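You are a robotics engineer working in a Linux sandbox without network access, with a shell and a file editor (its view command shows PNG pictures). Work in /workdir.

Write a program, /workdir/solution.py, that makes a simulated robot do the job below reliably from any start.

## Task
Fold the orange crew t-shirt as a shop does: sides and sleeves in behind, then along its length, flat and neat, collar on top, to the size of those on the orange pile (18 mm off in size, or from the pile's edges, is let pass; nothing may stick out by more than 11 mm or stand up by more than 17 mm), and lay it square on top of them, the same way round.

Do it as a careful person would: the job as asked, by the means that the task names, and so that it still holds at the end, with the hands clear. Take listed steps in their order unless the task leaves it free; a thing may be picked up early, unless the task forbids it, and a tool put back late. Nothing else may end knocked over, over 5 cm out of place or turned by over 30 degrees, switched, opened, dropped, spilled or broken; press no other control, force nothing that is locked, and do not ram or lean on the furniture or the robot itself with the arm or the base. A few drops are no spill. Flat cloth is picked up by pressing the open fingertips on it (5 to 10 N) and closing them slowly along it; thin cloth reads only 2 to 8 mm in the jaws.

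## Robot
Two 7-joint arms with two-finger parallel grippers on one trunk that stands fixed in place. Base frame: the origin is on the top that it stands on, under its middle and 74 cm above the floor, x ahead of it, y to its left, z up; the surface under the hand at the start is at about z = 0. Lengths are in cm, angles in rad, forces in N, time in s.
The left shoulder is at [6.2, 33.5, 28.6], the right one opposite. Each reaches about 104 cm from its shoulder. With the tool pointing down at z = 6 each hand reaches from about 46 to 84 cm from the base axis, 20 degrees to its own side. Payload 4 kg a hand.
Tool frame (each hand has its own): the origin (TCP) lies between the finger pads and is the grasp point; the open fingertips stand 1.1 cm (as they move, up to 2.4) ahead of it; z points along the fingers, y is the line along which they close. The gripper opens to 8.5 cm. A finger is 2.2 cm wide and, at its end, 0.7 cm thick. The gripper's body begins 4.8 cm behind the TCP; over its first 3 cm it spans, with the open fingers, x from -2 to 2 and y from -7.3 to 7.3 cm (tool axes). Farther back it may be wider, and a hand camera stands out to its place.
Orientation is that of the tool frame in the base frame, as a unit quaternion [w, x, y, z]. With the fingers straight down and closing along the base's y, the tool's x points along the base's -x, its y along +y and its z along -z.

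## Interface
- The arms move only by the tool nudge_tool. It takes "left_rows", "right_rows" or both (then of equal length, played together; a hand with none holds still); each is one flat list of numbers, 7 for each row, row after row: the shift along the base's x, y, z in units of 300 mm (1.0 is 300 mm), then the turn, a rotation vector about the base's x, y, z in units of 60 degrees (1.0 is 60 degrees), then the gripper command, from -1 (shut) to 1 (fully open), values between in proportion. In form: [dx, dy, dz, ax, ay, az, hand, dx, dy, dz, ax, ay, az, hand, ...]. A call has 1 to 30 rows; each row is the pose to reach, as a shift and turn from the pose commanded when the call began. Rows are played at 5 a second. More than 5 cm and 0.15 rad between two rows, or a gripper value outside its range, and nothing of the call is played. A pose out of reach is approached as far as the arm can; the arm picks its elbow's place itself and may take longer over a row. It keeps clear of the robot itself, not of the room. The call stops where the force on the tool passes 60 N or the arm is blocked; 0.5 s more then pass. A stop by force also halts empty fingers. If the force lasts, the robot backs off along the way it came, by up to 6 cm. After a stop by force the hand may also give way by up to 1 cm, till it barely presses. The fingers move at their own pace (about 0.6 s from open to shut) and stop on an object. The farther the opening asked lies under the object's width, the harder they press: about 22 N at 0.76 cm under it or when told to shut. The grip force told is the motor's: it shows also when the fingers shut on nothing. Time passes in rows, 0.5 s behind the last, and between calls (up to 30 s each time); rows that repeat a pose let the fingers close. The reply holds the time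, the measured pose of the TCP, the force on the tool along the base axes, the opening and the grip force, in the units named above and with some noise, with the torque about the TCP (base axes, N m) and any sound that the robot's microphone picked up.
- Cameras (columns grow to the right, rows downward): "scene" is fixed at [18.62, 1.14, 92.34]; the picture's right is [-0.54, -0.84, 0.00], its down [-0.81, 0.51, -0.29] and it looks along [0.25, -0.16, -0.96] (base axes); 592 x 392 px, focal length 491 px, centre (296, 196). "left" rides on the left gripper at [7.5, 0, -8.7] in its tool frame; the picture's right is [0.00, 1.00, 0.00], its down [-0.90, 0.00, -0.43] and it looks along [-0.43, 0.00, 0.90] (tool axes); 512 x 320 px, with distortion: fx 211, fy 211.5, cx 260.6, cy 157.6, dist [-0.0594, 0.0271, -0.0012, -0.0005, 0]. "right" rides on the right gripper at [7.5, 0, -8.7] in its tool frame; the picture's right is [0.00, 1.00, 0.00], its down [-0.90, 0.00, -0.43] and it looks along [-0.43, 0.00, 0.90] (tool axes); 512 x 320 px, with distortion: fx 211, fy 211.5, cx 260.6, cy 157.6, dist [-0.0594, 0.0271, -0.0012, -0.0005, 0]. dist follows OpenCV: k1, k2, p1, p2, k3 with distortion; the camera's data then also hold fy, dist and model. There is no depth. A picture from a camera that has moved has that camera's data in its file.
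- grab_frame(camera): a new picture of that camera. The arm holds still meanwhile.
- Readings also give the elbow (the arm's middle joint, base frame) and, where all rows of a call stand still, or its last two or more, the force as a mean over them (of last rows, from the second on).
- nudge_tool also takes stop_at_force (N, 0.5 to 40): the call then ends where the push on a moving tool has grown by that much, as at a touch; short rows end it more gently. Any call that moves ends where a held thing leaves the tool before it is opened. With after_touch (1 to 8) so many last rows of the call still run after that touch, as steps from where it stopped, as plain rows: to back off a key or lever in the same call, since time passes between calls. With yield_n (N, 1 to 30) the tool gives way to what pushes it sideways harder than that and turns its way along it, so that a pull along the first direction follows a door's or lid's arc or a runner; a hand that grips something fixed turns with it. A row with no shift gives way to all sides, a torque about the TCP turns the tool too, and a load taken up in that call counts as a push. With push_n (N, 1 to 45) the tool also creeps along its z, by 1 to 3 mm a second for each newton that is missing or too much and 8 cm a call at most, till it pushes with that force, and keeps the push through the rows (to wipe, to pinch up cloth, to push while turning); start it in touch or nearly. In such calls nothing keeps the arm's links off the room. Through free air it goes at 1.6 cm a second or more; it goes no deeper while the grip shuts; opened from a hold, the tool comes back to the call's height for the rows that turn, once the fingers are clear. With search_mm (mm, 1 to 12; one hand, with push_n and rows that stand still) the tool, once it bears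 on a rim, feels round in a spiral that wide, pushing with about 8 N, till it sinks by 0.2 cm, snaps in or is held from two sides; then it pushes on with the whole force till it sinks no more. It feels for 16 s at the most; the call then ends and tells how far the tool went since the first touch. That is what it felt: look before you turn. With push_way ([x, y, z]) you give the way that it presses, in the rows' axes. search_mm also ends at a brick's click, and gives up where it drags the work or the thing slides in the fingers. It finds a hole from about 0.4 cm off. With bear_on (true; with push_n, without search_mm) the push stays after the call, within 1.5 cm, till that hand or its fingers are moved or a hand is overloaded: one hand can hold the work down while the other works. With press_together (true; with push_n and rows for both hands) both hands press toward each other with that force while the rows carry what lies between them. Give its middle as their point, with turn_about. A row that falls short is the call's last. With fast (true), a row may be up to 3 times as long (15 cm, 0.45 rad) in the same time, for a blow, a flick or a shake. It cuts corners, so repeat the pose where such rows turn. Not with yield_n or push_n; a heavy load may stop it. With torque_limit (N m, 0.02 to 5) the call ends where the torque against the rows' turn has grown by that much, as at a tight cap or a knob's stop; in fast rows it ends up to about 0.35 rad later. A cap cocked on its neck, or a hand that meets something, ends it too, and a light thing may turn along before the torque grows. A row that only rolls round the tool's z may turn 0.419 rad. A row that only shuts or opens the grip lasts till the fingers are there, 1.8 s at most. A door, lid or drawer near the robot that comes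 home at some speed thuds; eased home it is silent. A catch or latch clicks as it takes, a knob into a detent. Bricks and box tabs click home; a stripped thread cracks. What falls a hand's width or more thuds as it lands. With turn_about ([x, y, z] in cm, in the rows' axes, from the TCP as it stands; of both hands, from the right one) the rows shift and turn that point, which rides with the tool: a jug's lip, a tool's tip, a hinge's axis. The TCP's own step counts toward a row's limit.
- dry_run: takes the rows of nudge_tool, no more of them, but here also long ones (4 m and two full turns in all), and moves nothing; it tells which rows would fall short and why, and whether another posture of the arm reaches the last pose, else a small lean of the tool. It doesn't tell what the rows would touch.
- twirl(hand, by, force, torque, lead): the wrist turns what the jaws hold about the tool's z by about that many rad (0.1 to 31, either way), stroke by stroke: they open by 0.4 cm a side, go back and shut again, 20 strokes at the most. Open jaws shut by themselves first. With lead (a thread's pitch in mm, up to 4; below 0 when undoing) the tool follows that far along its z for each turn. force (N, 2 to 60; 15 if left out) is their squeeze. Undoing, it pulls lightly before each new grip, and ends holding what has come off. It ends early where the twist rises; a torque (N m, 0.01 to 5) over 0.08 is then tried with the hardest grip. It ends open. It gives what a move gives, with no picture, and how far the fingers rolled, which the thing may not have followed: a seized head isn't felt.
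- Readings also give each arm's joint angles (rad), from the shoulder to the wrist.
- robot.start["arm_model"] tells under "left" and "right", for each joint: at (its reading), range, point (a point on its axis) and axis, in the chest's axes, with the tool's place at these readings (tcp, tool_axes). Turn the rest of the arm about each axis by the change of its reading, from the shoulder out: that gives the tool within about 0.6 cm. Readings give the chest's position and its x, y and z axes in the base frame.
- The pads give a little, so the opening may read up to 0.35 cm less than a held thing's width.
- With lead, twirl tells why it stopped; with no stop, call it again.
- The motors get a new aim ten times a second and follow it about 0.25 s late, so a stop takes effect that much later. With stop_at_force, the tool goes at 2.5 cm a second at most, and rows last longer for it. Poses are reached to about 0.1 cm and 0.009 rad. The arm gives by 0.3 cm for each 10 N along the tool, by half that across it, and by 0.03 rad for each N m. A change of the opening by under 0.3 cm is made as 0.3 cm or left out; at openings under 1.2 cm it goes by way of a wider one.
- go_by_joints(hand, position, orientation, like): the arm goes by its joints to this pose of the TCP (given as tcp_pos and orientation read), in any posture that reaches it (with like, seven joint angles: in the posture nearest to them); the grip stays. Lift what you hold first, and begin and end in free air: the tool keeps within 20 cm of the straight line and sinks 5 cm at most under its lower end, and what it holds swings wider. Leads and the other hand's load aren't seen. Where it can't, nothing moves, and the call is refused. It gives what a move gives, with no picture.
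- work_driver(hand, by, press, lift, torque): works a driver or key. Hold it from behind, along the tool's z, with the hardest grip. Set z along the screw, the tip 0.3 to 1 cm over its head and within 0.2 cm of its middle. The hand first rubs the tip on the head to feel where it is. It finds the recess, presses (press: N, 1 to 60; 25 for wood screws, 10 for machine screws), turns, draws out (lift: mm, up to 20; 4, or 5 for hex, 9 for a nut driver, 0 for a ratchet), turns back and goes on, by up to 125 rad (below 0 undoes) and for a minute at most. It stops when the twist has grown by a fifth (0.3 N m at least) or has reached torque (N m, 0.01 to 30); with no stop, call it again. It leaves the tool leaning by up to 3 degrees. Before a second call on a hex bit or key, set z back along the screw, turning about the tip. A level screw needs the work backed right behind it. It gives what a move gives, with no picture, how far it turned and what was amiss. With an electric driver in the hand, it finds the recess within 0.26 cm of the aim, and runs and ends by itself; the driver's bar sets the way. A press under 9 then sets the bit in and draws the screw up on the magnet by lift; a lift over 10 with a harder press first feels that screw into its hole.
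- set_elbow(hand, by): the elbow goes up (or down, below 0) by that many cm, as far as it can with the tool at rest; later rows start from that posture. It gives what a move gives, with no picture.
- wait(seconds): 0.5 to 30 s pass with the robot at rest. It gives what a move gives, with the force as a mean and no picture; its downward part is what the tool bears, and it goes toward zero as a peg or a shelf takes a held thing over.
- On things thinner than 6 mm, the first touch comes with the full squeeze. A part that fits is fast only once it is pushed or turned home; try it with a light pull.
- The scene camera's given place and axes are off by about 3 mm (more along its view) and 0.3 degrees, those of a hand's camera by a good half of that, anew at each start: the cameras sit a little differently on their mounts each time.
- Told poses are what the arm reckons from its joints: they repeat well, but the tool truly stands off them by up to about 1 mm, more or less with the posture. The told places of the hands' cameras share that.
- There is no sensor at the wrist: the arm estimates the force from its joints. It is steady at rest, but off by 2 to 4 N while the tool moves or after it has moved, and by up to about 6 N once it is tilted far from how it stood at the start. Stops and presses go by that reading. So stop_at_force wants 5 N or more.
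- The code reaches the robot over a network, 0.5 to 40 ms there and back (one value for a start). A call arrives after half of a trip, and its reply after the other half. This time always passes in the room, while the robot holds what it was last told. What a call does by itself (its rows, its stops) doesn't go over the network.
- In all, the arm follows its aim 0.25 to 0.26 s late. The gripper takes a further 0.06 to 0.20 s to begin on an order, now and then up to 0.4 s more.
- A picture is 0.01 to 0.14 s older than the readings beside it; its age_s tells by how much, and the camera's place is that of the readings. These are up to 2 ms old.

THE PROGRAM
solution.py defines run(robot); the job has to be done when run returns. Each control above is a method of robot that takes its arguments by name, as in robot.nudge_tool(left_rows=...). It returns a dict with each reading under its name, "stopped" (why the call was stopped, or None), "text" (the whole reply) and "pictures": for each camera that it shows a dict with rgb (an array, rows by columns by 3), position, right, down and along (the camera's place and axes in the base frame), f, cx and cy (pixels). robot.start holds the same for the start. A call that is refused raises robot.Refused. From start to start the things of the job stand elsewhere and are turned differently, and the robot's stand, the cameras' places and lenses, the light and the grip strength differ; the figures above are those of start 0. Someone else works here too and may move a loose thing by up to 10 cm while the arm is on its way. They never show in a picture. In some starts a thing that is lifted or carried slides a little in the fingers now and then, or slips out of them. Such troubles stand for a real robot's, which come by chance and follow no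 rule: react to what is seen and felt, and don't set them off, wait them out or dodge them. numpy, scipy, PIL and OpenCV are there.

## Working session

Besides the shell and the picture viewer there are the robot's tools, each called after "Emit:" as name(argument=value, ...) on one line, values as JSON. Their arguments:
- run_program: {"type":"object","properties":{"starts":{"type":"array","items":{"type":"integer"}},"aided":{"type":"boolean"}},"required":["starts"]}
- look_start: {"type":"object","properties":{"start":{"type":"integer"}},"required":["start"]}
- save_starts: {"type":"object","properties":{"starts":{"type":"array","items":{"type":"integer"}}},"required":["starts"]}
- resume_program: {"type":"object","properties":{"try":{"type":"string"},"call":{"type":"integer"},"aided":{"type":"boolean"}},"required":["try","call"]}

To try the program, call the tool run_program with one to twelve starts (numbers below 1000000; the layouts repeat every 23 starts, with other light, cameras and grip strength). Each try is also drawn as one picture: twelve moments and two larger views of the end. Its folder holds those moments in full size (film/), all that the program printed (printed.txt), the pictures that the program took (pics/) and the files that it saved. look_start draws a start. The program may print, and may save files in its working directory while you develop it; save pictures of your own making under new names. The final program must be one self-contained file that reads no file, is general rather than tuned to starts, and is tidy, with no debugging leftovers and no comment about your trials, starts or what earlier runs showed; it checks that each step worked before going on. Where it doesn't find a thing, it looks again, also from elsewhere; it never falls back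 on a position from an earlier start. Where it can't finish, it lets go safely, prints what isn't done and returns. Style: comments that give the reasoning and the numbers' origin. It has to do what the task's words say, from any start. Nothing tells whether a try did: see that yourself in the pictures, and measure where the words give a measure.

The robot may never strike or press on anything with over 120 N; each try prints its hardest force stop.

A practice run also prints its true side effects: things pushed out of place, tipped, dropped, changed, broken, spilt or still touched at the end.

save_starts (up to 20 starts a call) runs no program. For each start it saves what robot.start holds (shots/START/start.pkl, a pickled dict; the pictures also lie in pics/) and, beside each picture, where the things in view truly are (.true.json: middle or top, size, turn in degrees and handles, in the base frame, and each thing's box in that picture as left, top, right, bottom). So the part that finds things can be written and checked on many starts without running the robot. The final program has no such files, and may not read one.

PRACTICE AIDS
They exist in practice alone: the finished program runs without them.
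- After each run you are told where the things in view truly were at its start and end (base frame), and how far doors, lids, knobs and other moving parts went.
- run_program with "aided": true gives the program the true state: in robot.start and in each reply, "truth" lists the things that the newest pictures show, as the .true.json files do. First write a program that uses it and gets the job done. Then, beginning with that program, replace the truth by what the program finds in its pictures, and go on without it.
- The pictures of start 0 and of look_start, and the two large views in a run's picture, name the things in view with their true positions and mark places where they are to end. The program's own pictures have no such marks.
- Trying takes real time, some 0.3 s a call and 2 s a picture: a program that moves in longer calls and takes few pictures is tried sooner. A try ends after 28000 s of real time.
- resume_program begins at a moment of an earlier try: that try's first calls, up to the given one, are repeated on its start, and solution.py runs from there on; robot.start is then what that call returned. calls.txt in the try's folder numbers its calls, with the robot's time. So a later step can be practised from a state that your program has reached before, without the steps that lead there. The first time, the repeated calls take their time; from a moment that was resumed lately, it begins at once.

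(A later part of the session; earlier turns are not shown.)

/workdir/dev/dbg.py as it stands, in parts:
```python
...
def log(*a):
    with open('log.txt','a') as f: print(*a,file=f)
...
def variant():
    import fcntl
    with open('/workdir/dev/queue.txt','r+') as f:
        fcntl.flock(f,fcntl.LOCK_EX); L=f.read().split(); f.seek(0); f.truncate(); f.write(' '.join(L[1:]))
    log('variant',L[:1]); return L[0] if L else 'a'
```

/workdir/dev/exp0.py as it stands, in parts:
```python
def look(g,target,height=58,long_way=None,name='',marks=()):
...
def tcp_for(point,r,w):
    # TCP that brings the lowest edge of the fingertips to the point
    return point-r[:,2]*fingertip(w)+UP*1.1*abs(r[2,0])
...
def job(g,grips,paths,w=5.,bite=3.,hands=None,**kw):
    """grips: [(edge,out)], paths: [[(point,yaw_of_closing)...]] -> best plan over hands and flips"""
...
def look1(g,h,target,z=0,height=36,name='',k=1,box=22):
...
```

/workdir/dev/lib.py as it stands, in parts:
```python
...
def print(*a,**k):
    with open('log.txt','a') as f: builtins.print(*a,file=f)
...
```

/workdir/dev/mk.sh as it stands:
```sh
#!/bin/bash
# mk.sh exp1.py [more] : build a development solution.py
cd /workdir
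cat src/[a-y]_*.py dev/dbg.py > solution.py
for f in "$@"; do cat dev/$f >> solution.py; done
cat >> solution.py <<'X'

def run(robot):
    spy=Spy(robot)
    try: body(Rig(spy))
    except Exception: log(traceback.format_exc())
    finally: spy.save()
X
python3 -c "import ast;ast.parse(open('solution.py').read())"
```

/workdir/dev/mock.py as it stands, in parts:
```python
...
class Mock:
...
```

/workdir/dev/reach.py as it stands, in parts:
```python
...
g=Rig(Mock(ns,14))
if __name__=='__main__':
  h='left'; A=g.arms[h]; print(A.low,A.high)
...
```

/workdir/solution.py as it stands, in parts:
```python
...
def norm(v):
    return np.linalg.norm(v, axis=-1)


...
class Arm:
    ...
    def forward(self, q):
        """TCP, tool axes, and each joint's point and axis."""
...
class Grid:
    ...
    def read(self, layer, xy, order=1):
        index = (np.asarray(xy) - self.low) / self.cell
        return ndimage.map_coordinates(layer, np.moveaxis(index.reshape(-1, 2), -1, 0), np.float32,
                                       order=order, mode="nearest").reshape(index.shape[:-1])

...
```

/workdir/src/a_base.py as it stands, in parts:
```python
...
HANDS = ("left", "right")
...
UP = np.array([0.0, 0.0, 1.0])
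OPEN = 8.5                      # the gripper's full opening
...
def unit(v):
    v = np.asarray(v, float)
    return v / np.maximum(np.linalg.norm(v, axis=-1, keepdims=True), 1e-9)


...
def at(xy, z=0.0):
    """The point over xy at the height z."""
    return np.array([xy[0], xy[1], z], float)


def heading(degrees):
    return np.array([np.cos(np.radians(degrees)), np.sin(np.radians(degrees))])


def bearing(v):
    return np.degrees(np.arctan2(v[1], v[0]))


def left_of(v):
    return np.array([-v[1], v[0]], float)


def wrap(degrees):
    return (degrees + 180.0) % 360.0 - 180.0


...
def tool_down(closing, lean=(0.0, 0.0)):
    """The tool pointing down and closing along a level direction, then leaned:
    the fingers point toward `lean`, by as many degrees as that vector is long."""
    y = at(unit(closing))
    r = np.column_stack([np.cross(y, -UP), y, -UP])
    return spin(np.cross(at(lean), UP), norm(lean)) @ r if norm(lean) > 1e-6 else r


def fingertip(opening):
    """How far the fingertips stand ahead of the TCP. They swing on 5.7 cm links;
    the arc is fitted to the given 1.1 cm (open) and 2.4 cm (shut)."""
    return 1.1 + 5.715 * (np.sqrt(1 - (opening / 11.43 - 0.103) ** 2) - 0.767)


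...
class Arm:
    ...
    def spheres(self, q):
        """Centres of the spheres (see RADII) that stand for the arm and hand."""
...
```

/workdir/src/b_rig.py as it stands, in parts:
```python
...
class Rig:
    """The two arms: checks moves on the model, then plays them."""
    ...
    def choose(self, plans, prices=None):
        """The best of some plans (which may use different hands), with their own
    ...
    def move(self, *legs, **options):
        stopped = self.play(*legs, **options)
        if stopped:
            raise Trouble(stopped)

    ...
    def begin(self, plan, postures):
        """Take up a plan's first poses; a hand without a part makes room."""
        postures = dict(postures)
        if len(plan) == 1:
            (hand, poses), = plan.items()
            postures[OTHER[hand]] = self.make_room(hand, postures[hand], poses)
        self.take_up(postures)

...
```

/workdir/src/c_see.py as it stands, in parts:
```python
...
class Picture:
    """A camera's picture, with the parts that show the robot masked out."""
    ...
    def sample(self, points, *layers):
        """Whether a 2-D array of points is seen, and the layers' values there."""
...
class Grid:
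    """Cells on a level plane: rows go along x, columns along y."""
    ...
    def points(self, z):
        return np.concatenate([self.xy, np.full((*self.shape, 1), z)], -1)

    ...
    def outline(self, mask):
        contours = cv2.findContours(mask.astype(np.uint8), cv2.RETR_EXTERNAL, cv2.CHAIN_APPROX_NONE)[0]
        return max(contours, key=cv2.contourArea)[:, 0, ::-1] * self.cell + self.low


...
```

```bash
cd /workdir && cat > dev/t4.py <<'E'
import sys,os; sys.path.insert(0,'/workdir/dev')
from mock import Mock
import numpy as np,pickle
np.set_printoptions(precision=1,suppress=True,linewidth=170)
os.makedirs('/tmp/mock_start0',exist_ok=True); os.chdir('/tmp/mock_start0')
ns={}; exec(open('/workdir/solution.py').read(),ns)
for L,stop,call in((6,[37.2,37,52.5],1),(12,[39.4,38,35.9],1),(10,[20.4,22.1,49.9],3),(18,[20.9,17.1,37.4],5)):
    m=Mock(ns,L); calls=[]
    f=m.go_by_joints
    def gb(**k):
        calls.append((k['hand'],m.q[k['hand']].copy(),np.array(k['like']))); return f(**k)
    m.go_by_joints=gb
    sp=ns['Spy'](m); g=ns['Rig'](sp)
    try: ns['body'](g)
    except Exception as e: print('exc',e)
    h,q0,q1=calls[call-1]; A=g.arms[h]
    Q=q0+(q1-q0)*np.linspace(0,1,101)[:,None]; tcp=A.forward(Q)[0]; k=np.linalg.norm(tcp-stop,axis=1).argmin()
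    print(L,h,'k',k,'err',np.linalg.norm(tcp-stop,axis=1).min().round(1),'q0',q0[0].round(2),'q1',q1.round(2)); 
    for kk in (0,k,100):
        t,R,P,_=A.forward(Q[kk:kk+1]); print('   ',kk,'elbow',P[0,3],'wrist',P[0,5],'tcp',t[0])
E
python3 dev/t4.py
```

```text
6 left k 95 err 2.4 q0 [ 0.5  0.8 -0.3  0.8  0.2  1.6  2.4] q1 [-0.3 -0.1  0.   1.3 -0.1  1.8  0.3]
    0 elbow [31.5 19.8 59.3] wrist [54.3 -1.8 60.7] tcp [54.3 -1.8 29.7]
    95 elbow [ 4.1 33.1 70.6] wrist [32.8 39.  82. ] tcp [38.1 39.1 51.6]
    100 elbow [ 2.4 32.5 70.5] wrist [30.5 40.  82.5] tcp [36.2 40.  52.1]
exc 'pile'
12 left k 6 err 0.4 q0 [ 2.  -0.7  1.3  1.7  0.7  1.7  2.4] q1 [-0.3 -0.1  0.   1.3 -0.1  1.8  0.3]
    0 elbow [16.7 56.8 61.6] wrist [40.4 36.3 64.6] tcp [40.4 36.4 33.6]
    6 elbow [13.1 56.9 62.5] wrist [38.2 38.6 67.2] tcp [39.5 37.9 36.2]
    100 elbow [ 2.4 32.6 70.5] wrist [30.5 40.  82.5] tcp [36.2 40.  52.1]
10 left k 95 err 0.4 q0 [-0.3 -0.1  0.   1.3 -0.1  1.8  0.3] q1 [ 0.5 -0.4 -0.2  1.5  0.1  1.9 -0.7]
    0 elbow [ 2.4 32.6 70.5] wrist [30.5 40.  82.5] tcp [36.2 40.  52.1]
    95 elbow [-7.5 40.3 67.8] wrist [14.7 22.3 80.7] tcp [20.2 22.2 50.3]
    100 elbow [-7.8 41.1 67.5] wrist [13.6 22.  80.5] tcp [19.2 22.  50.1]
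exc 'pile'Traceback (most recent call last):
  File "/workdir/dev/t4.py", line 16, in <module>
    h,q0,q1=calls[call-1]; A=g.arms[h]
            ~~~~~^^^^^^^^
IndexError: list index out of range
```

```bash
cd /workdir && cat > dev/t5.py <<'E'
import pickle,glob,cv2,numpy as np,sys
ims=[]
for s in sys.argv[1].split(','):
    d=glob.glob(f'runs/02[34]_start{230+24*int(s)}')[0]
    P=pickle.load(open(d+'/pics.pkl','rb'))
    for i in map(int,sys.argv[2].split(',')):
        im=np.zeros((320,512,3),'u1')
        if i<len(P): im=cv2.resize(P[i][2]['rgb'],(512,320))[:,:,::-1].copy()
        cv2.putText(im,f'L{s} {i}',(5,20),0,.6,(255,255,255),2); ims.append(im)
c=3
while len(ims)%c: ims.append(ims[0]*0)
cv2.imwrite('dev/v.png',np.vstack([np.hstack(ims[i:i+c]) for i in range(0,len(ims),c)]))
E
python3 dev/t5.py 10,18,4,8 3,1,4
```

```text
(no output)
```

View /workdir/dev/v.png

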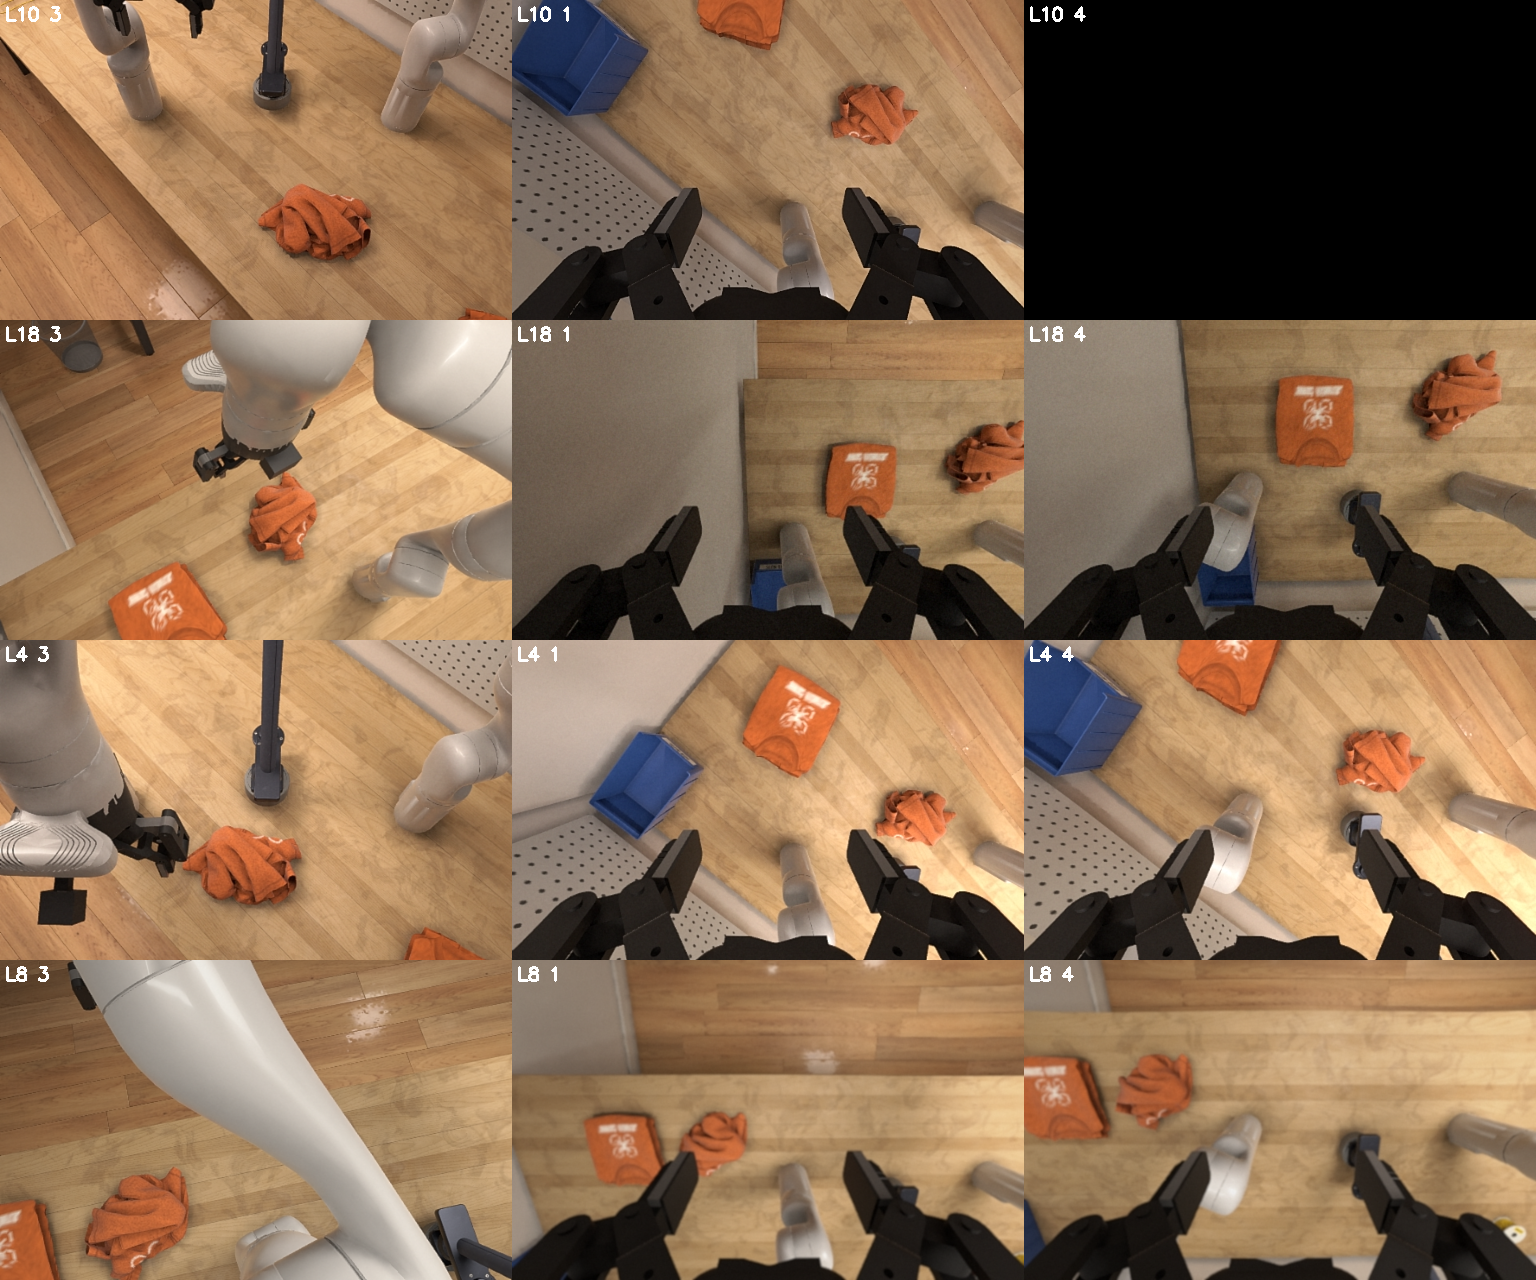

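```bash
cd /workdir && cat > dev/data.py <<'E'
import sys,os; sys.path.insert(0,'/workdir/dev')
from mock import Mock
import numpy as np,pickle,glob,cv2
np.set_printoptions(precision=1,suppress=True,linewidth=170)
src=''.join(open(f).read() for f in sorted(glob.glob('/workdir/src/[a-y]_*.py')))
ns={}; exec(compile(src,'src','exec'),ns); globals().update({k:v for k,v in ns.items() if k[0]!='_'})
def rig(L): return Rig(Mock(ns,L))
def start_pics(g):
    return [Picture(g.robot.start['pictures'][c],c,{h:g.spheres(h)[0] for h in HANDS}) for c in('scene','left','right')]
def run_pics(d,g):
    P=pickle.load(open(d+'/pics.pkl','rb'))
    return [Picture(p,c,{h:g.arms[h].spheres(np.array([p['joints'][h]]))[0] for h in HANDS}) for _,c,p in P]
def survey_pics(L,g): return run_pics(glob.glob(f'/workdir/runs/02[34]_start{230+24*L}')[0],g)
def mosaic(pics,grid,z=0):
    P=grid.points(z); rgb=np.zeros((*grid.shape,3)); ws=np.zeros(grid.shape)+1e-30
    for p in pics:
        seen,c=p.sample(P,p.rgb); w=seen*(unit(p.eye-P)[...,2]/norm(p.eye-P)*50)**12; rgb+=c*w[...,None]; ws+=w
    return (rgb/ws[...,None]).astype('u1')
def img(rgb): return np.ascontiguousarray(rgb[::-1,::-1,::-1])
def pix(grid,p,k=1):
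    i=(np.asarray(p)[:2]-grid.low)/grid.cell
    return int((grid.shape[1]-.5-i[1])*k),int((grid.shape[0]-.5-i[0])*k)
def sheet(ims,c,name='/workdir/dev/v.png'):
    ims=list(ims)
    while len(ims)%c: ims.append(ims[0]*0)
    cv2.imwrite(name,np.vstack([np.hstack(ims[i:i+c]) for i in range(0,len(ims),c)]))
E
cat > dev/t6.py <<'E'
from data import *
ims=[]
for L in range(23):
    g=rig(L); grid=Grid((-40,-70),(110,120),.6)
    im=img(mosaic(start_pics(g)+(survey_pics(L,g)[:6] if sys.argv[1]=='all' else []),grid))
    for p in((0,0),(6.2,33.5),(6.2,-33.5)): cv2.circle(im,pix(grid,p),3,(0,255,0),-1)
    cv2.putText(im,str(L),(5,20),0,.6,(255,255,255),2); ims.append(im)
sheet(ims,5)
E
cd dev && python3 t6.py all
```

```text
(no output)
```

View /workdir/dev/v.png

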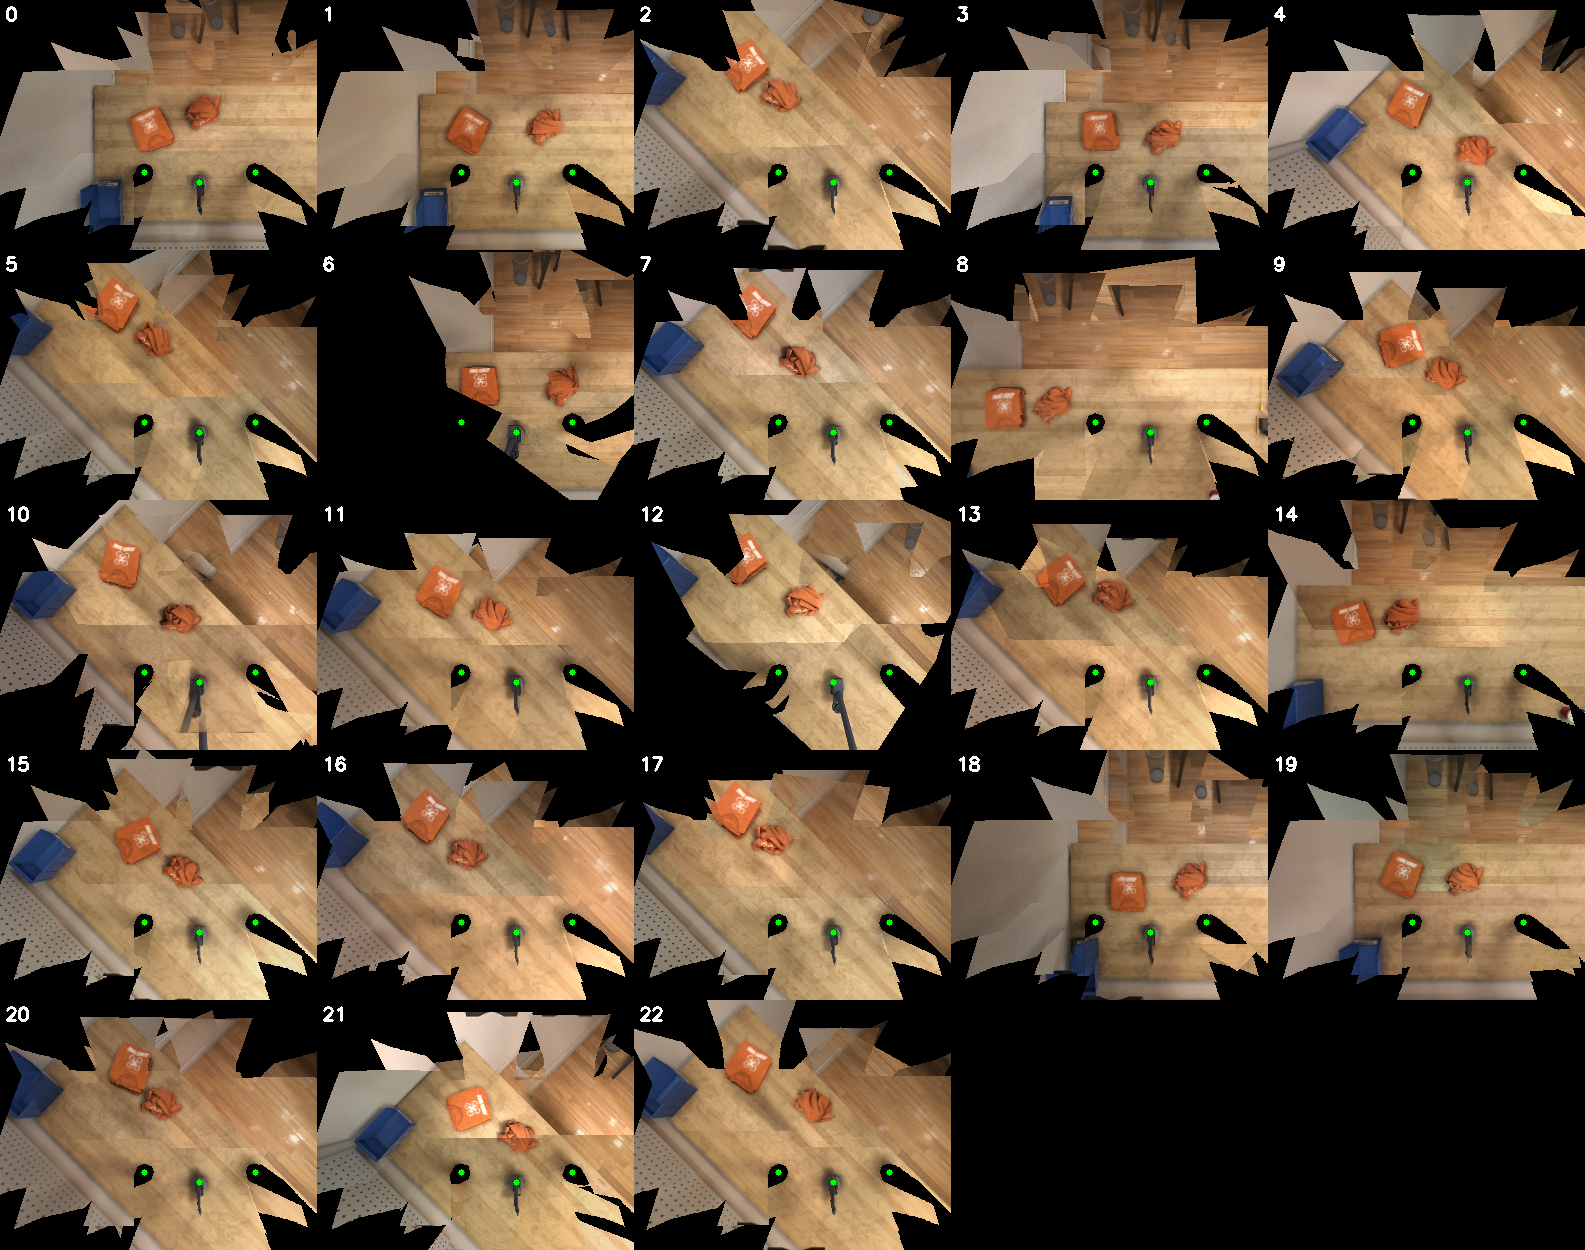

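```bash
cd /workdir/dev && cat > t7.py <<'E'
from data import *
from scipy import ndimage
def find_edge(pics):
    grid=Grid((-20,-90),(110,110),.5); P=grid.points(0)
    xy,gr=[],[]
    for p in pics:
        seen,red=p.sample(P,p.redness)
        ref=np.median(red[seen])
        ok=seen&(abs(red-ref)<.3)
        ok=ndimage.binary_erosion(ok,iterations=4)
        gx,gy=(ndimage.gaussian_filter(red,1.5,order=o)/grid.cell for o in((1,0),(0,1)))
        xy.append(grid.xy[ok]); gr.append(np.c_[gx[ok],gy[ok]])
    xy,gr=np.concatenate(xy),np.concatenate(gr)
    k=norm(gr)>.02; xy,gr=xy[k],gr[k]
    res=[]
    for a in np.arange(-80,80,1.):
        n=heading(a); w=np.clip(gr@n,-.08,.08)*(abs(unit(gr)@n)>.9)
        d=xy@n; h=np.histogram(d,np.arange(0,100,.5),weights=w)[0]; h=ndimage.uniform_filter1d(h,3)
        lo=int((max(n@[6.2,33.5],n@[6.2,-33.5]))*2)-6; h[:max(lo,0)]=0
        res.append((h.max(),a,h.argmax()*.5+.25))
    res.sort(reverse=True); s=[r for r in res if abs(r[1]-res[0][1])>10][0]
    return res[0],s
if __name__=='__main__':
  ims=[]
  for L in range(23):
    g=rig(L); sp=start_pics(g); al=sp+survey_pics(L,g)[:6]
    e0,s0=find_edge(sp); e,s=find_edge(al); print(L,np.round(e0,1),np.round(s0,1),np.round(e,1),np.round(s,1))
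    n=heading(e[1]); t=left_of(n)
    grid=Grid((-95,-60),(10,130),.6); G=grid.xy.copy(); grid.xy=(G[...,:1]+e[2])*n+G[...,1:]*t
    im=img(mosaic(al,grid)); 
    for x in(0,-70,-75,-80): cv2.line(im,pix(grid,(x,-60)),pix(grid,(x,130)),(0,255,0),1)
    cv2.putText(im,str(L),(5,20),0,.6,(255,255,255),2); ims.append(im)
  sheet(ims,5)
E
python3 t7.py
```

```text
0 [11.7 -1.  58.8] [ 3.1 15.  57.2] [27.  -1.  59.2] [ 5.8 14.  57.8]
1 [ 8.5 -1.  53.8] [ 1.9 10.  49.8] [19.1  1.  52.8] [  4.2 -10.   55.8]
2 [  8.2 -46.   38.2] [  2.3 -35.   44.2] [ 31.1 -45.   38.2] [  5.6 -56.   30.2]
3 [11.4 -1.  49.2] [ 3.2 10.  44.8] [29.1  0.  48.8] [ 5.8 11.  44.8]
4 [  7.1 -44.   38.8] [  2.6 -55.   33.8] [ 26.3 -44.   38.2] [  6.2 -55.   34.8]
5 [  7.3 -47.   37.2] [  3.  -36.   43.2] [ 23.8 -44.   38.8] [  6.  -55.   32.2]
6 [11.7  1.  47.8] [  2.8 -10.   47.2] [15.3  0.  48.8] [  3.1 -11.   54.2]
7 [  4.8 -43.   39.2] [  2.4 -54.   33.2] [ 22.5 -45.   38.2] [  5.9 -56.   33.8]
8 [14.2  0.  38.8] [ 2.6 12.  51.8] [62.7  0.  38.8] [  6.6 -12.   38.2]
9 [  6.5 -43.   34.2] [  2.  -32.   41.8] [ 21.5 -45.   33.2] [  4.5 -56.   29.8]
10 [ 10.4 -44.   43.8] [  3.1 -55.   37.8] [ 38.2 -44.   43.8] [  7.2 -55.   38.2]
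11 [  6.1 -46.   32.8] [  2.2 -35.   41.2] [ 30.9 -45.   33.2] [  5.6 -56.   28.2]
12 [  9.  -46.   43.2] [  3.1 -35.   47.8] [ 16.7 -45.   43.8] [  3.3 -56.   36.8]
13 [  5.1 -43.   34.8] [  2.5 -54.   27.8] [ 20.7 -45.   33.2] [  4.9 -34.   36.2]
14 [12.  -1.  58.8] [ 2.6 10.  60.2] [30.  -1.  58.2] [ 6.1 10.  60.2]
15 [  7.1 -43.   39.2] [  3.  -54.   32.2] [ 32.1 -44.   38.2] [  5.9 -55.   31.2]
16 [  7.7 -43.   34.8] [  1.6 -29.   44.8] [ 24.7 -45.   33.2] [  5.1 -34.   40.2]
17 [ 11.7 -45.   33.2] [  2.5 -33.   41.8] [ 39.7 -45.   33.2] [  6.8 -34.   36.8]
18 [ 9.4  1.  52.8] [ 2.9 12.  47.2] [21.6  1.  52.8] [  4.6 -10.   51.2]
19 [ 8.9 -1.  53.8] [ 3.1 10.  51.2] [28.  -1.  53.8] [ 6.6 10.  51.8]
20 [  8.4 -47.   37.2] [  2.6 -36.   44.2] [ 25.6 -45.   38.2] [  5.5 -56.   31.8]
21 [ 13.3 -43.   39.2] [  4.5 -54.   35.2] [ 33.9 -44.   38.8] [  8.7 -55.   35.8]
22 [  7.3 -47.   37.2] [  2.7 -36.   44.2] [ 32.9 -45.   38.2] [  6.2 -56.   31.8]
```

View /workdir/dev/v.png

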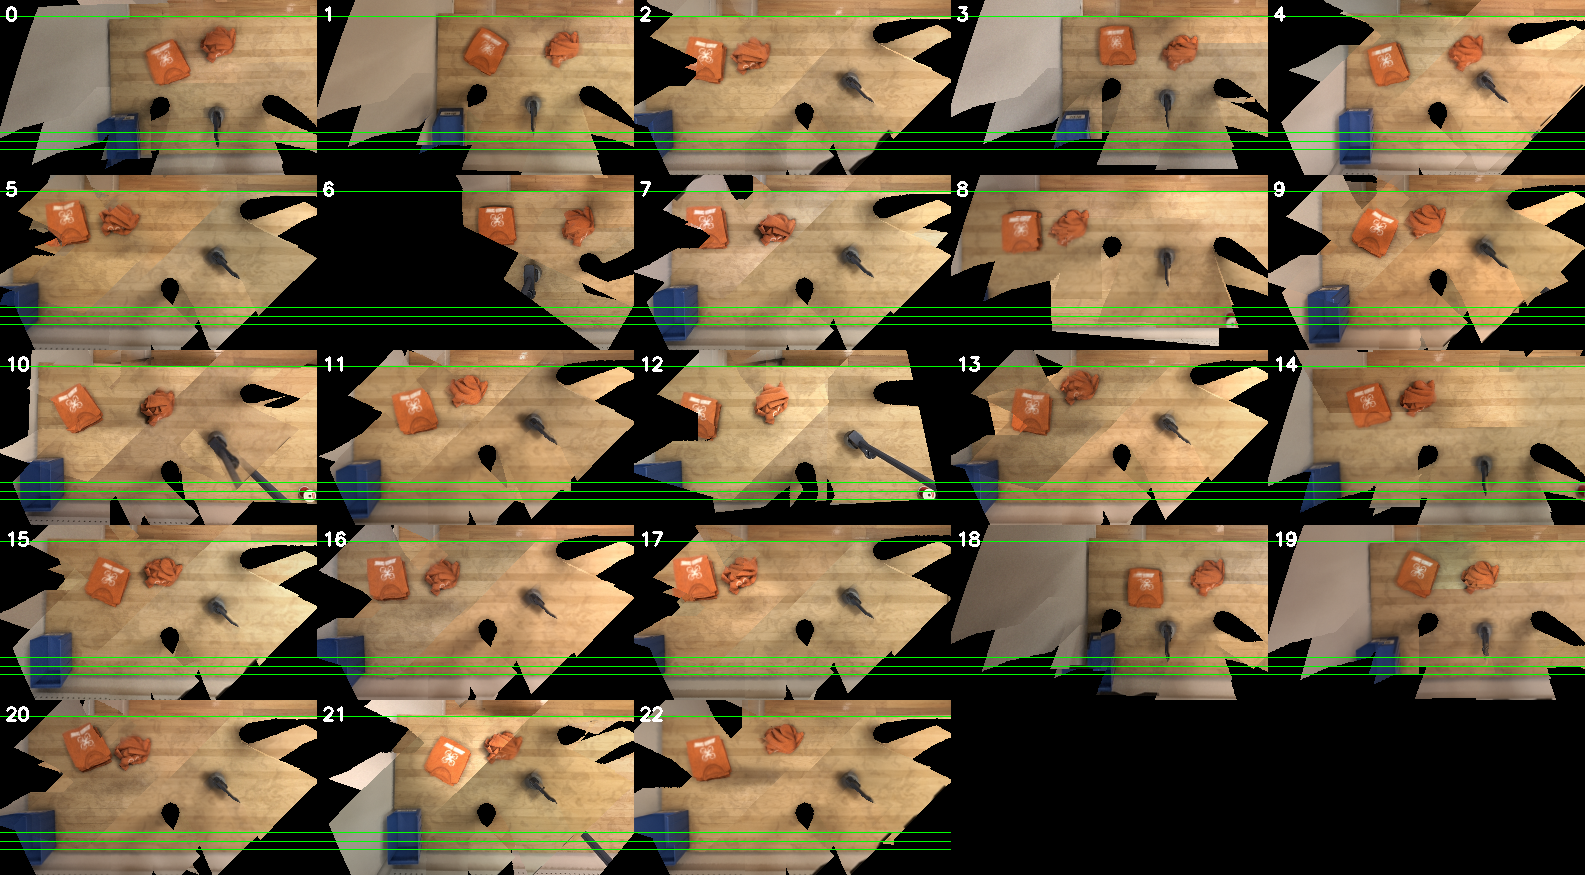

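```bash
cd /workdir && cat dev/exp2.py; cat dev/res.sh dev/tops.py dev/cmp.py; cat dev/exp1.py | cut -c1-260; tail -3 runs/018_start60/log.txt | cut -c1-500
```

```text
def body(g):
    v=variant()
    h='left'; r=tool_down([1,0]); 
    pl={h:[(np.array([45,-3,10.]),r),(np.array([45,-18,10.]),r)],'right':[(np.array([44,-42,16.]),tool_down([1,0],[0,55]))]*2}
    pl2={h:pl[h],'right':[(np.array([44,-42,16.]),tool_down([-1,0],[0,55]))]*2}
    i,q,c=g.choose([pl,pl2]); g.take_up(q)
    def pic():
        g.move({h:(g.aim[h][0]+[0,0,.3],),'rows':5}); g.picture('right'); log('TOP',g.robot.truth['shirt']['top_z'],g.robot.truth['shirt']['centre'])
    pic()
    for y in(-3.2,-8,-13):
        legs=[]
        for x in(40,45,50.5):
            legs+=[{h:(np.array([x,y,7.5]),r,4.5)},{h:(np.array([x,y,2.35]),),'rows':2}]
            g.move(*legs); legs=[{h:(np.array([x,y,7.5]),)}]
        g.move(*legs,{h:(np.array([45,y+3,14]),)}); pic()
    g.robot.wait(seconds=5); pic()
#!/bin/bash
# res.sh RUN [lines] : log and top views
cd /workdir; date; for d in runs/$1*; do echo $d $(tail -1 $d/calls.txt); cut -c1-220 $d/log.txt | grep -v go_by | tail -${2:-30}; done; python3 dev/tops.py $1 _ all ${3:-2} ${4:-600}
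import sys,glob,numpy as np,cv2
# tops.py RUN pattern[,pattern] [starts] [cols] [size]
run=sys.argv[1]
ds=sorted(glob.glob(f'/workdir/runs/{run}_*'),key=lambda d:int(d.split('start')[-1].split('_')[0]))
if len(sys.argv)>3 and sys.argv[3]!='all': ds=[d for d in ds if d.split('start')[-1].split('_')[0] in sys.argv[3].split(',')]
cols=int(sys.argv[4]) if len(sys.argv)>4 else 4
W=int(sys.argv[5]) if len(sys.argv)>5 else 1800//cols
ims=[]
for d in ds:
    for f in sorted(f for p in sys.argv[2].split(',') for f in glob.glob(f'{d}/top_*{p}*.png')):
        a=cv2.imread(f); k=W/max(a.shape[:2]); a=cv2.resize(a,None,fx=k,fy=k,interpolation=cv2.INTER_AREA)[:W,:W]
        im=np.zeros((W,W,3),'u1'); im[:a.shape[0],:a.shape[1]]=a
        cv2.putText(im,d.split('start')[-1]+' '+f.split('top_')[-1][:-4],(3,14),0,.5,(0,255,255),2); ims.append(im)
while len(ims)%cols: ims.append(np.zeros_like(ims[0]))
cv2.imwrite('/workdir/dev/v.png',np.vstack([np.hstack(ims[i:i+cols]) for i in range(0,len(ims),cols)]))
import sys,pickle,glob,numpy as np,cv2
# cmp.py RUN idx,idx,... [starts] : rows = starts, columns = pictures
run=sys.argv[1]; idx=[int(i) for i in sys.argv[2].split(',')]
ds=sorted(glob.glob(f'/workdir/runs/{run}_*'),key=lambda d:int(d.split('start')[-1].split('_')[0]))
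if len(sys.argv)>3 and sys.argv[3]!='all': ds=[d for d in ds if d.split('start')[-1].split('_')[0] in sys.argv[3].split(',')]
cols=int(sys.argv[4]) if len(sys.argv)>4 else len(idx)
W=min(512,1800//cols); H=W*5//8
ims=[]
for d in ds:
    try: P=pickle.load(open(d+'/pics.pkl','rb'))
    except Exception: continue
    for i in idx:
        if -len(P)<=i<len(P):
            tag,c,p=P[i]; im=cv2.resize(p['rgb'],(W,H),interpolation=cv2.INTER_AREA)
            cv2.putText(im,d.split('start')[-1]+f' {i} '+tag,(3,14),0,.5,(0,255,255),2)
        else: im=np.zeros((H,W,3),'u1')
        ims.append(im)
while len(ims)%cols: ims.append(np.zeros_like(ims[0]))
cv2.imwrite('/workdir/dev/v.png',np.vstack([np.hstack(ims[i:i+cols]) for i in range(0,len(ims),cols)])[:,:,::-1])
def look(g,target,height=58,long_way=None,name='',marks=()):
    pics=[]
    opts={}
    for h,sg in zip(HANDS,(1,-1)):
        poses,prices=view_poses(g.arms[h],np.array(target,float)+[0,sg*8],height,long_way)
        c,q=g.rehearse([{h:[p]} for p in poses]); c=np.where(c<1,c+prices,np.inf)+.1*np.abs(q[h]-g.joints(h)).max(1)
        k=np.argsort(c)[:40]; opts[h]=(c[k],q[h][k],g.arms[h].spheres(q[h][k]))
    (c0,q0,s0),(c1,q1,s1)=opts['left'],opts['right']
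    C=np.array([c0[i]+c1+3*g.crowding(s0[i][None],s1) for i in range(len(c0))]); i,j=np.unravel_index(C.argmin(),C.shape)
    g.take_up({'left':q0[i],'right':q1[j]})
    pics=[g.picture(h) for h in HANDS]
    grid=Grid(np.array(target)-42,np.array(target)+42); P=grid.points(.4)
    red=np.full(grid.shape,9.); rgb=np.zeros((*grid.shape,3)); wsum=np.zeros(grid.shape)+1e-9
    for p in pics:
        seen,r,c=p.sample(P,p.redness,p.rgb)
        r=r-np.percentile(r[seen&(grid.xy[...,0]<50)&(grid.xy[...,0]>5)],30)
        red=np.where(seen,np.minimum(red,r),red); w=seen*(unit(p.eye-P)[...,2]/norm(p.eye-P)*50)**8; rgb+=c*w[...,None]; wsum+=w
    mask=(red>.27)&(red<5)
    t=g.robot.truth['pile']; d=grid.xy-t['centre'][:2]; u=heading(t['yaw'])
    mask&=~((abs(d@u)<14)&(abs(d@left_of(u))<15.5))
    lab,n=ndimage.label(mask); mask=ndimage.binary_fill_holes(lab==1+np.argmax(np.bincount(lab.ravel())[1:]))
    t=g.robot.truth['shirt']
    show(grid,rgb/wsum[...,None],name,t['own_corners']+[t['neck']],[grid.outline(mask)])
    return grid,mask
def pinch_poses(edge,out,flip,w=5.,bite=3.):
    # inner finger lands `bite` inside the edge
    r=tool_down(out*flip); c=edge+out*(w/2-bite)
    return [(at(c,11),r),(at(c,fingertip(w)),r)]
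def pinch(g,tg,w=5.,bite=3.,dz=0.,follow=1.):
    g.move({h:(None,None,w) for h in tg},{h:(at(e+o*(w/2-bite),fingertip(w)+1.2),) for h,(e,o) in tg.items()},{**{h:(at(e+o*(w/2-bite),fingertip(w)+dz),) for h,(e,o) in tg.items()},'rows':2})
    z={h:g.pose(h)[0][2]-fingertip(w) for h in tg}
    g.move({**{h:(at(e+o*(w/2-bite-follow*(w/2-.2)),fingertip(0)+z[h]-.25),None,0.) for h,(e,o) in tg.items()},'rows':5})
def carry(g,h,p,r0,p0):
    a=g.arms[h]; yaw=bearing(a.outward(p))-bearing(a.outward(p0))
    return p,tool_down((spin(UP,yaw)@r0[:,1])[:2],a.easy_lean(p))
def lay1(g,edge,out,A,B,shake=False):
    plans=[]
    for h in HANDS:
        for flip in(1,-1):
            pp=pinch_poses(edge,out,flip); p0,r0=pp[1]
            plans.append({h:pp+[carry(g,h,p,r0,p0) for p in(at(edge,25),at(A,60),at((A+B)/2,31),at(B,4))]})
    i,q,c=g.choose(plans); g.begin(plans[i],q); (h,pp),=plans[i].items()
    g.robot.tag='pinch'; pinch(g,{h:(edge,out)})
    g.robot.tag='lift'; g.move({h:pp[2]},{h:pp[3]})
    if shake:
        p=pp[3][0]; g.move({h:(p+[0,0,8],)},{h:(p-[0,0,5],)},{h:(p+[0,0,8],)},{h:(p-[0,0,5],)},{h:(p,)},{'rows':2},fast=True)
    g.robot.tag='lay'; g.move({h:pp[4]},{h:pp[5]},{h:(None,None,5.)},{h:(pp[5][0]+[0,0,12],None,OPEN)})
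def ends(grid,mask):
    o=grid.outline(mask); d=norm(o[:,None]-o[None]); i,j=np.unravel_index(d.argmax(),d.shape)
    res=[]
    for e in(o[i],o[j]):
        pts=grid.xy[mask]; res.append((e,unit(e-pts[norm(pts-e)<5].mean(0))))
    return sorted(res,key=lambda t:-t[0][1])
def lay2(g,tg,mid0,mid1,hang,span,along=np.array([0,1.])):
    plans=[]
    for fl in itertools.product((1,-1),repeat=2):
        pl={}
        for h,f,sg in zip(HANDS,fl,(1,-1)):
            pp=pinch_poses(*tg[h],f); r0=pp[0][1]
            yaw=bearing(along*sg)-bearing(tg[h][0]-tg[OTHER[h]][0])
            cl=(spin(UP,yaw)@r0[:,1])[:2]
            for p in(at(mid0+along*sg*(span/2-6),hang),at(mid1+along*sg*span/2,3.5)): pp.append((p,tool_down(cl,g.arms[h].easy_lean(p))))
            pl[h]=pp
        plans.append(pl)
    i,q,c=g.choose(plans); pl=plans[i]; g.begin(pl,q)
    g.robot.tag='pinch2'; pinch(g,tg)
    g.robot.tag='lift2'; g.move({h:(g.aim[h][0]+[0,0,8],) for h in HANDS},{h:pl[h][2] for h in HANDS})
    g.robot.tag='stretch'
    for k in range(14):
        g.move({h:(g.aim[h][0]+at(along*sg*.8),) for h,sg in zip(HANDS,(1,-1))})
        T=(g.force('right')-g.force('left'))[:2]@along/2; log('T',T,norm(g.aim['left'][0]-g.aim['right'][0]))
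        if T>3.: break
    span=norm(g.aim['left'][0]-g.aim['right'][0])-1
    g.picture('scene')
    g.robot.tag='lay2'
    g.move({h:(at(mid1+along*sg*span/2,3.5),pl[h][3][1]) for h,sg in zip(HANDS,(1,-1))},{h:(None,None,5.) for h in HANDS},{h:(at(mid1+along*sg*span/2,16),None,OPEN) for h,sg in zip(HANDS,(1,-1))})
def body(g):
    v=start_no()//23
    grid,mask=look(g,[40,30],50,name='heap')
    o=grid.outline(mask); c=grid.xy[mask].mean(0)
    d=heading(30*v); e=o[np.argmax(o@d)]; pts=grid.xy[mask]; out=unit(e-pts[norm(pts-e)<5].mean(0))
    A,B=np.array([38,28.]),np.array([38,-26.])
    lay1(g,e,out,A,B)
    grid,mask=look(g,[38,0],58,[0,1],'strip1')
    lay1(g,*ends(grid,mask)[0],A,B)
    grid,mask=look(g,[38,0],58,[0,1],'strip2')
    E=ends(grid,mask)
    lay2(g,dict(zip(HANDS,E)),np.array([30,0.]),np.array([54,0.]),36,norm(E[0][0]-E[1][0])) if v%2 else lay2(g,dict(zip(HANDS,E)),np.array([56,0.]),np.array([29,0.]),36,norm(E[0][0]-E[1][0]))
    grid,mask=look(g,[38,0],58,[0,1],'diag')
#13 pic[2] right let go [[36.2, -24.9, 1.9], [49.2, -24.5, 1.7], [39.0, -14.1, 1.9], [44.5, -10.5, 1.2]] [46.9, -22.1, 0.7] 0.3 4.5
#14 wait let go t=273.3 real=1 l:[41.5, -4.9, 26.1] F[0.3, 1.6, -2.0] o8.53 r:[45.9, -24.7, 26.0] F[-0.3, 0.6, 0.0] o8.53 
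END real 75 sim 273.3
```

```bash
cd /workdir && cat > dev/exp2.py <<'E'
def packet(g,target,name):
    grid,mask=look(g,target,45,name=name)
    o=grid.outline(mask); (cx,cy),(w,h),a=cv2.minAreaRect(o.astype('f4')); log('rect',np.round([cx,cy,w,h,a],1)); log(g.robot.truth['shirt'])
    return np.array([cx,cy]),a,(w+.8,h+.8),o
def trailer(c0,t0,c1,t1,r,L=18.,n=14,k=1.):
    a0,a1=c0-(L-r)*heading(t0),c1-(L-r)*heading(t1); m=norm(a1-a0)*k; s=np.linspace(0,1,n)[:,None]
    B=[a0,a0+heading(t0)*m/3,a1-heading(t1)*m/3,a1]
    a=(1-s)**3*B[0]+3*s*(1-s)**2*B[1]+3*s*s*(1-s)*B[2]+s**3*B[3]; d=unit((1-s)**2*(B[1]-B[0])+2*s*(1-s)*(B[2]-B[1])+s*s*(B[3]-B[2]))
    return a+L*d,d
def pull(g,edge,out,P,D,Z,w=6.5,bite=4.,zend=0.):
    path=[(at(p,z+fingertip(0)),wrap(bearing(d)-bearing(out)),(0,0),left_of(d)) for p,d,z in zip(P,D,Z)]
    plan,legs=job(g,[(edge,out)],[path],w,bite,hands=[('left',)])
    g.move(*legs); h='left'; p,r=g.aim[h]; d=at(D[-1])
    g.robot.tag='let go'
    p=tcp_for(at(P[-1],zend+.7),r,0)
    g.move({h:(p,),'rows':2},{h:(tcp_for(at(P[-1],zend+.7),r,5)+d*2.5,None,5.),'rows':4},{h:(p+d*4+UP*2,)},{h:(p+d*4+UP*10,None,OPEN)})
def body(g):
    v=variant()
    c,a,size,o=packet(g,[44,-12],'p0'); t=a+90*round((90-a)/90)
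    C=np.array([35.8,67.7]); A=17.
    def heights(P,top=6.):
        d=np.maximum(abs((P-C)@heading(A))-12.2,abs((P-C)@heading(A+90))-10.75)
        return np.interp(d,[3,16],[top,2.])
    if v=='a':
        h='left'; pl=[{h:[(at(c,10),tool_down(heading(t+f))),(at(c,2),tool_down(heading(t+f))),(at(c,2),tool_down(heading(A+f)))]} for f in(0,180,90,270)]
        i,q,_=g.choose(pl); g.begin(pl[i],q); pp=pl[i][h]
        g.move({h:(at(c,1.1+2),None,OPEN)}); g.move({h:(at(c,1.1+.9),)}); g.move({h:(at(c,1.1+.45),)})
        g.move({h:(None,pp[2][1])}); g.move({h:(at(c,12),)})
    if v=='b':
        r=12.2-4; e=heading(t); edge=o[np.argmin(norm(o-c-e*12.2))]+e*.4; L=18.; rho=9
        a0=c-(L-r)*e; ctr=a0-left_of(e)*rho; T=np.linspace(t,A,10); D=heading(T).T; P=ctr+np.c_[-D[:,1],D[:,0]]*rho+L*D
        pull(g,edge,e,P,D,np.full(10,2.))
    if v in'ab':
        c,a,size,o=packet(g,c,'p1'); t=a+90*round((A+90-a)/90); e=heading(t); edge=o[np.argmin(norm(o-c-e*10.9))]+e*.4
        P,D=trailer(c,t,C,A+90,norm(edge-c)-4); pull(g,edge,e,P,D,heights(P),zend=4.1)
    if v=='c':
        e=heading(t+42); edge=o[np.argmax(o@e)]+e*.4
        P,D=trailer(c,t+42,C,A+42,norm(edge-c)-4.5); pull(g,edge,e,P,D,heights(P),bite=4.5,zend=4.1)
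    look1(g,'left',C,5,name='end')
E
dev/mk.sh exp0.py exp2.py && echo "a b c" > dev/queue.txt
```

```text
(no output)
```

Emit:
resume_program(try="018_start60", call=104, aided=true)

```text
start 60: the program ran to its end; ended at 317 s after 23 calls; force stops 0; side effects: none; picture: runs/025_start60/film.png
truly, at the start (base frame, cm): orange crew t-shirt middle [39.8, 39.5, 3.0], its own corners (two of the hem, then the upper outer ends) [[47.7, 38.4, 0.2], [40.6, 42.5, 0.5], [40.0, 48.2, 0.1], [46.3, 31.3, 0.1]], the middle of its top edge [29.7, 40.8, 0.9], 18% lying open; folded orange t-shirt middle [35.8, 67.7, 3.1], turned 107.0 degrees; folded orange t-shirt middle [34.8, 66.4, 1.0], turned 105.0 degrees
truly, at the end (base frame, cm): orange crew t-shirt middle [37.1, 67.6, 5.2], its own corners (two of the hem, then the upper outer ends) [[24.1, 68.7, 4.3], [26.9, 59.6, 5.1], [33.0, 72.9, 5.5], [37.6, 68.5, 5.5]], the middle of its top edge [27.6, 63.6, 4.8], 27% lying open; folded orange t-shirt middle [34.7, 69.9, 3.1], turned 112.0 degrees; folded orange t-shirt middle [34.8, 66.6, 1.0], turned 105.0 degrees
```

Emit:
resume_program(try="018_start60", call=104, aided=true)

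```text
start 60: the program ran to its end; ended at 292 s after 13 calls; force stops 0; side effects: crew tee on the floor; picture: runs/026_start60/film.png
truly, at the start (base frame, cm): orange crew t-shirt middle [39.8, 39.5, 3.0], its own corners (two of the hem, then the upper outer ends) [[47.7, 38.4, 0.2], [40.6, 42.5, 0.5], [40.0, 48.2, 0.1], [46.3, 31.3, 0.1]], the middle of its top edge [29.7, 40.8, 0.9], 18% lying open; folded orange t-shirt middle [35.8, 67.7, 3.1], turned 107.0 degrees; folded orange t-shirt middle [34.8, 66.4, 1.0], turned 105.0 degrees
truly, at the end (base frame, cm):
```

Emit:
resume_program(try="018_start60", call=104, aided=true)

```text
start 60: the program ran to its end; ended at 295 s after 11 calls; force stops 0; side effects: none; picture: runs/027_start60/film.png
truly, at the start (base frame, cm): orange crew t-shirt middle [39.8, 39.5, 3.0], its own corners (two of the hem, then the upper outer ends) [[47.7, 38.4, 0.2], [40.6, 42.5, 0.5], [40.0, 48.2, 0.1], [46.3, 31.3, 0.1]], the middle of its top edge [29.7, 40.8, 0.9], 18% lying open; folded orange t-shirt middle [35.8, 67.7, 3.1], turned 107.0 degrees; folded orange t-shirt middle [34.8, 66.4, 1.0], turned 105.0 degrees
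truly, at the end (base frame, cm): orange crew t-shirt middle [35.0, 67.1, 5.1], its own corners (two of the hem, then the upper outer ends) [[20.0, 70.1, 4.0], [23.7, 58.7, 3.2], [31.8, 72.3, 5.5], [36.1, 67.7, 5.5]], the middle of its top edge [26.9, 63.4, 4.8], 30% lying open; folded orange t-shirt middle [35.8, 67.8, 3.1], turned 107.0 degrees
```

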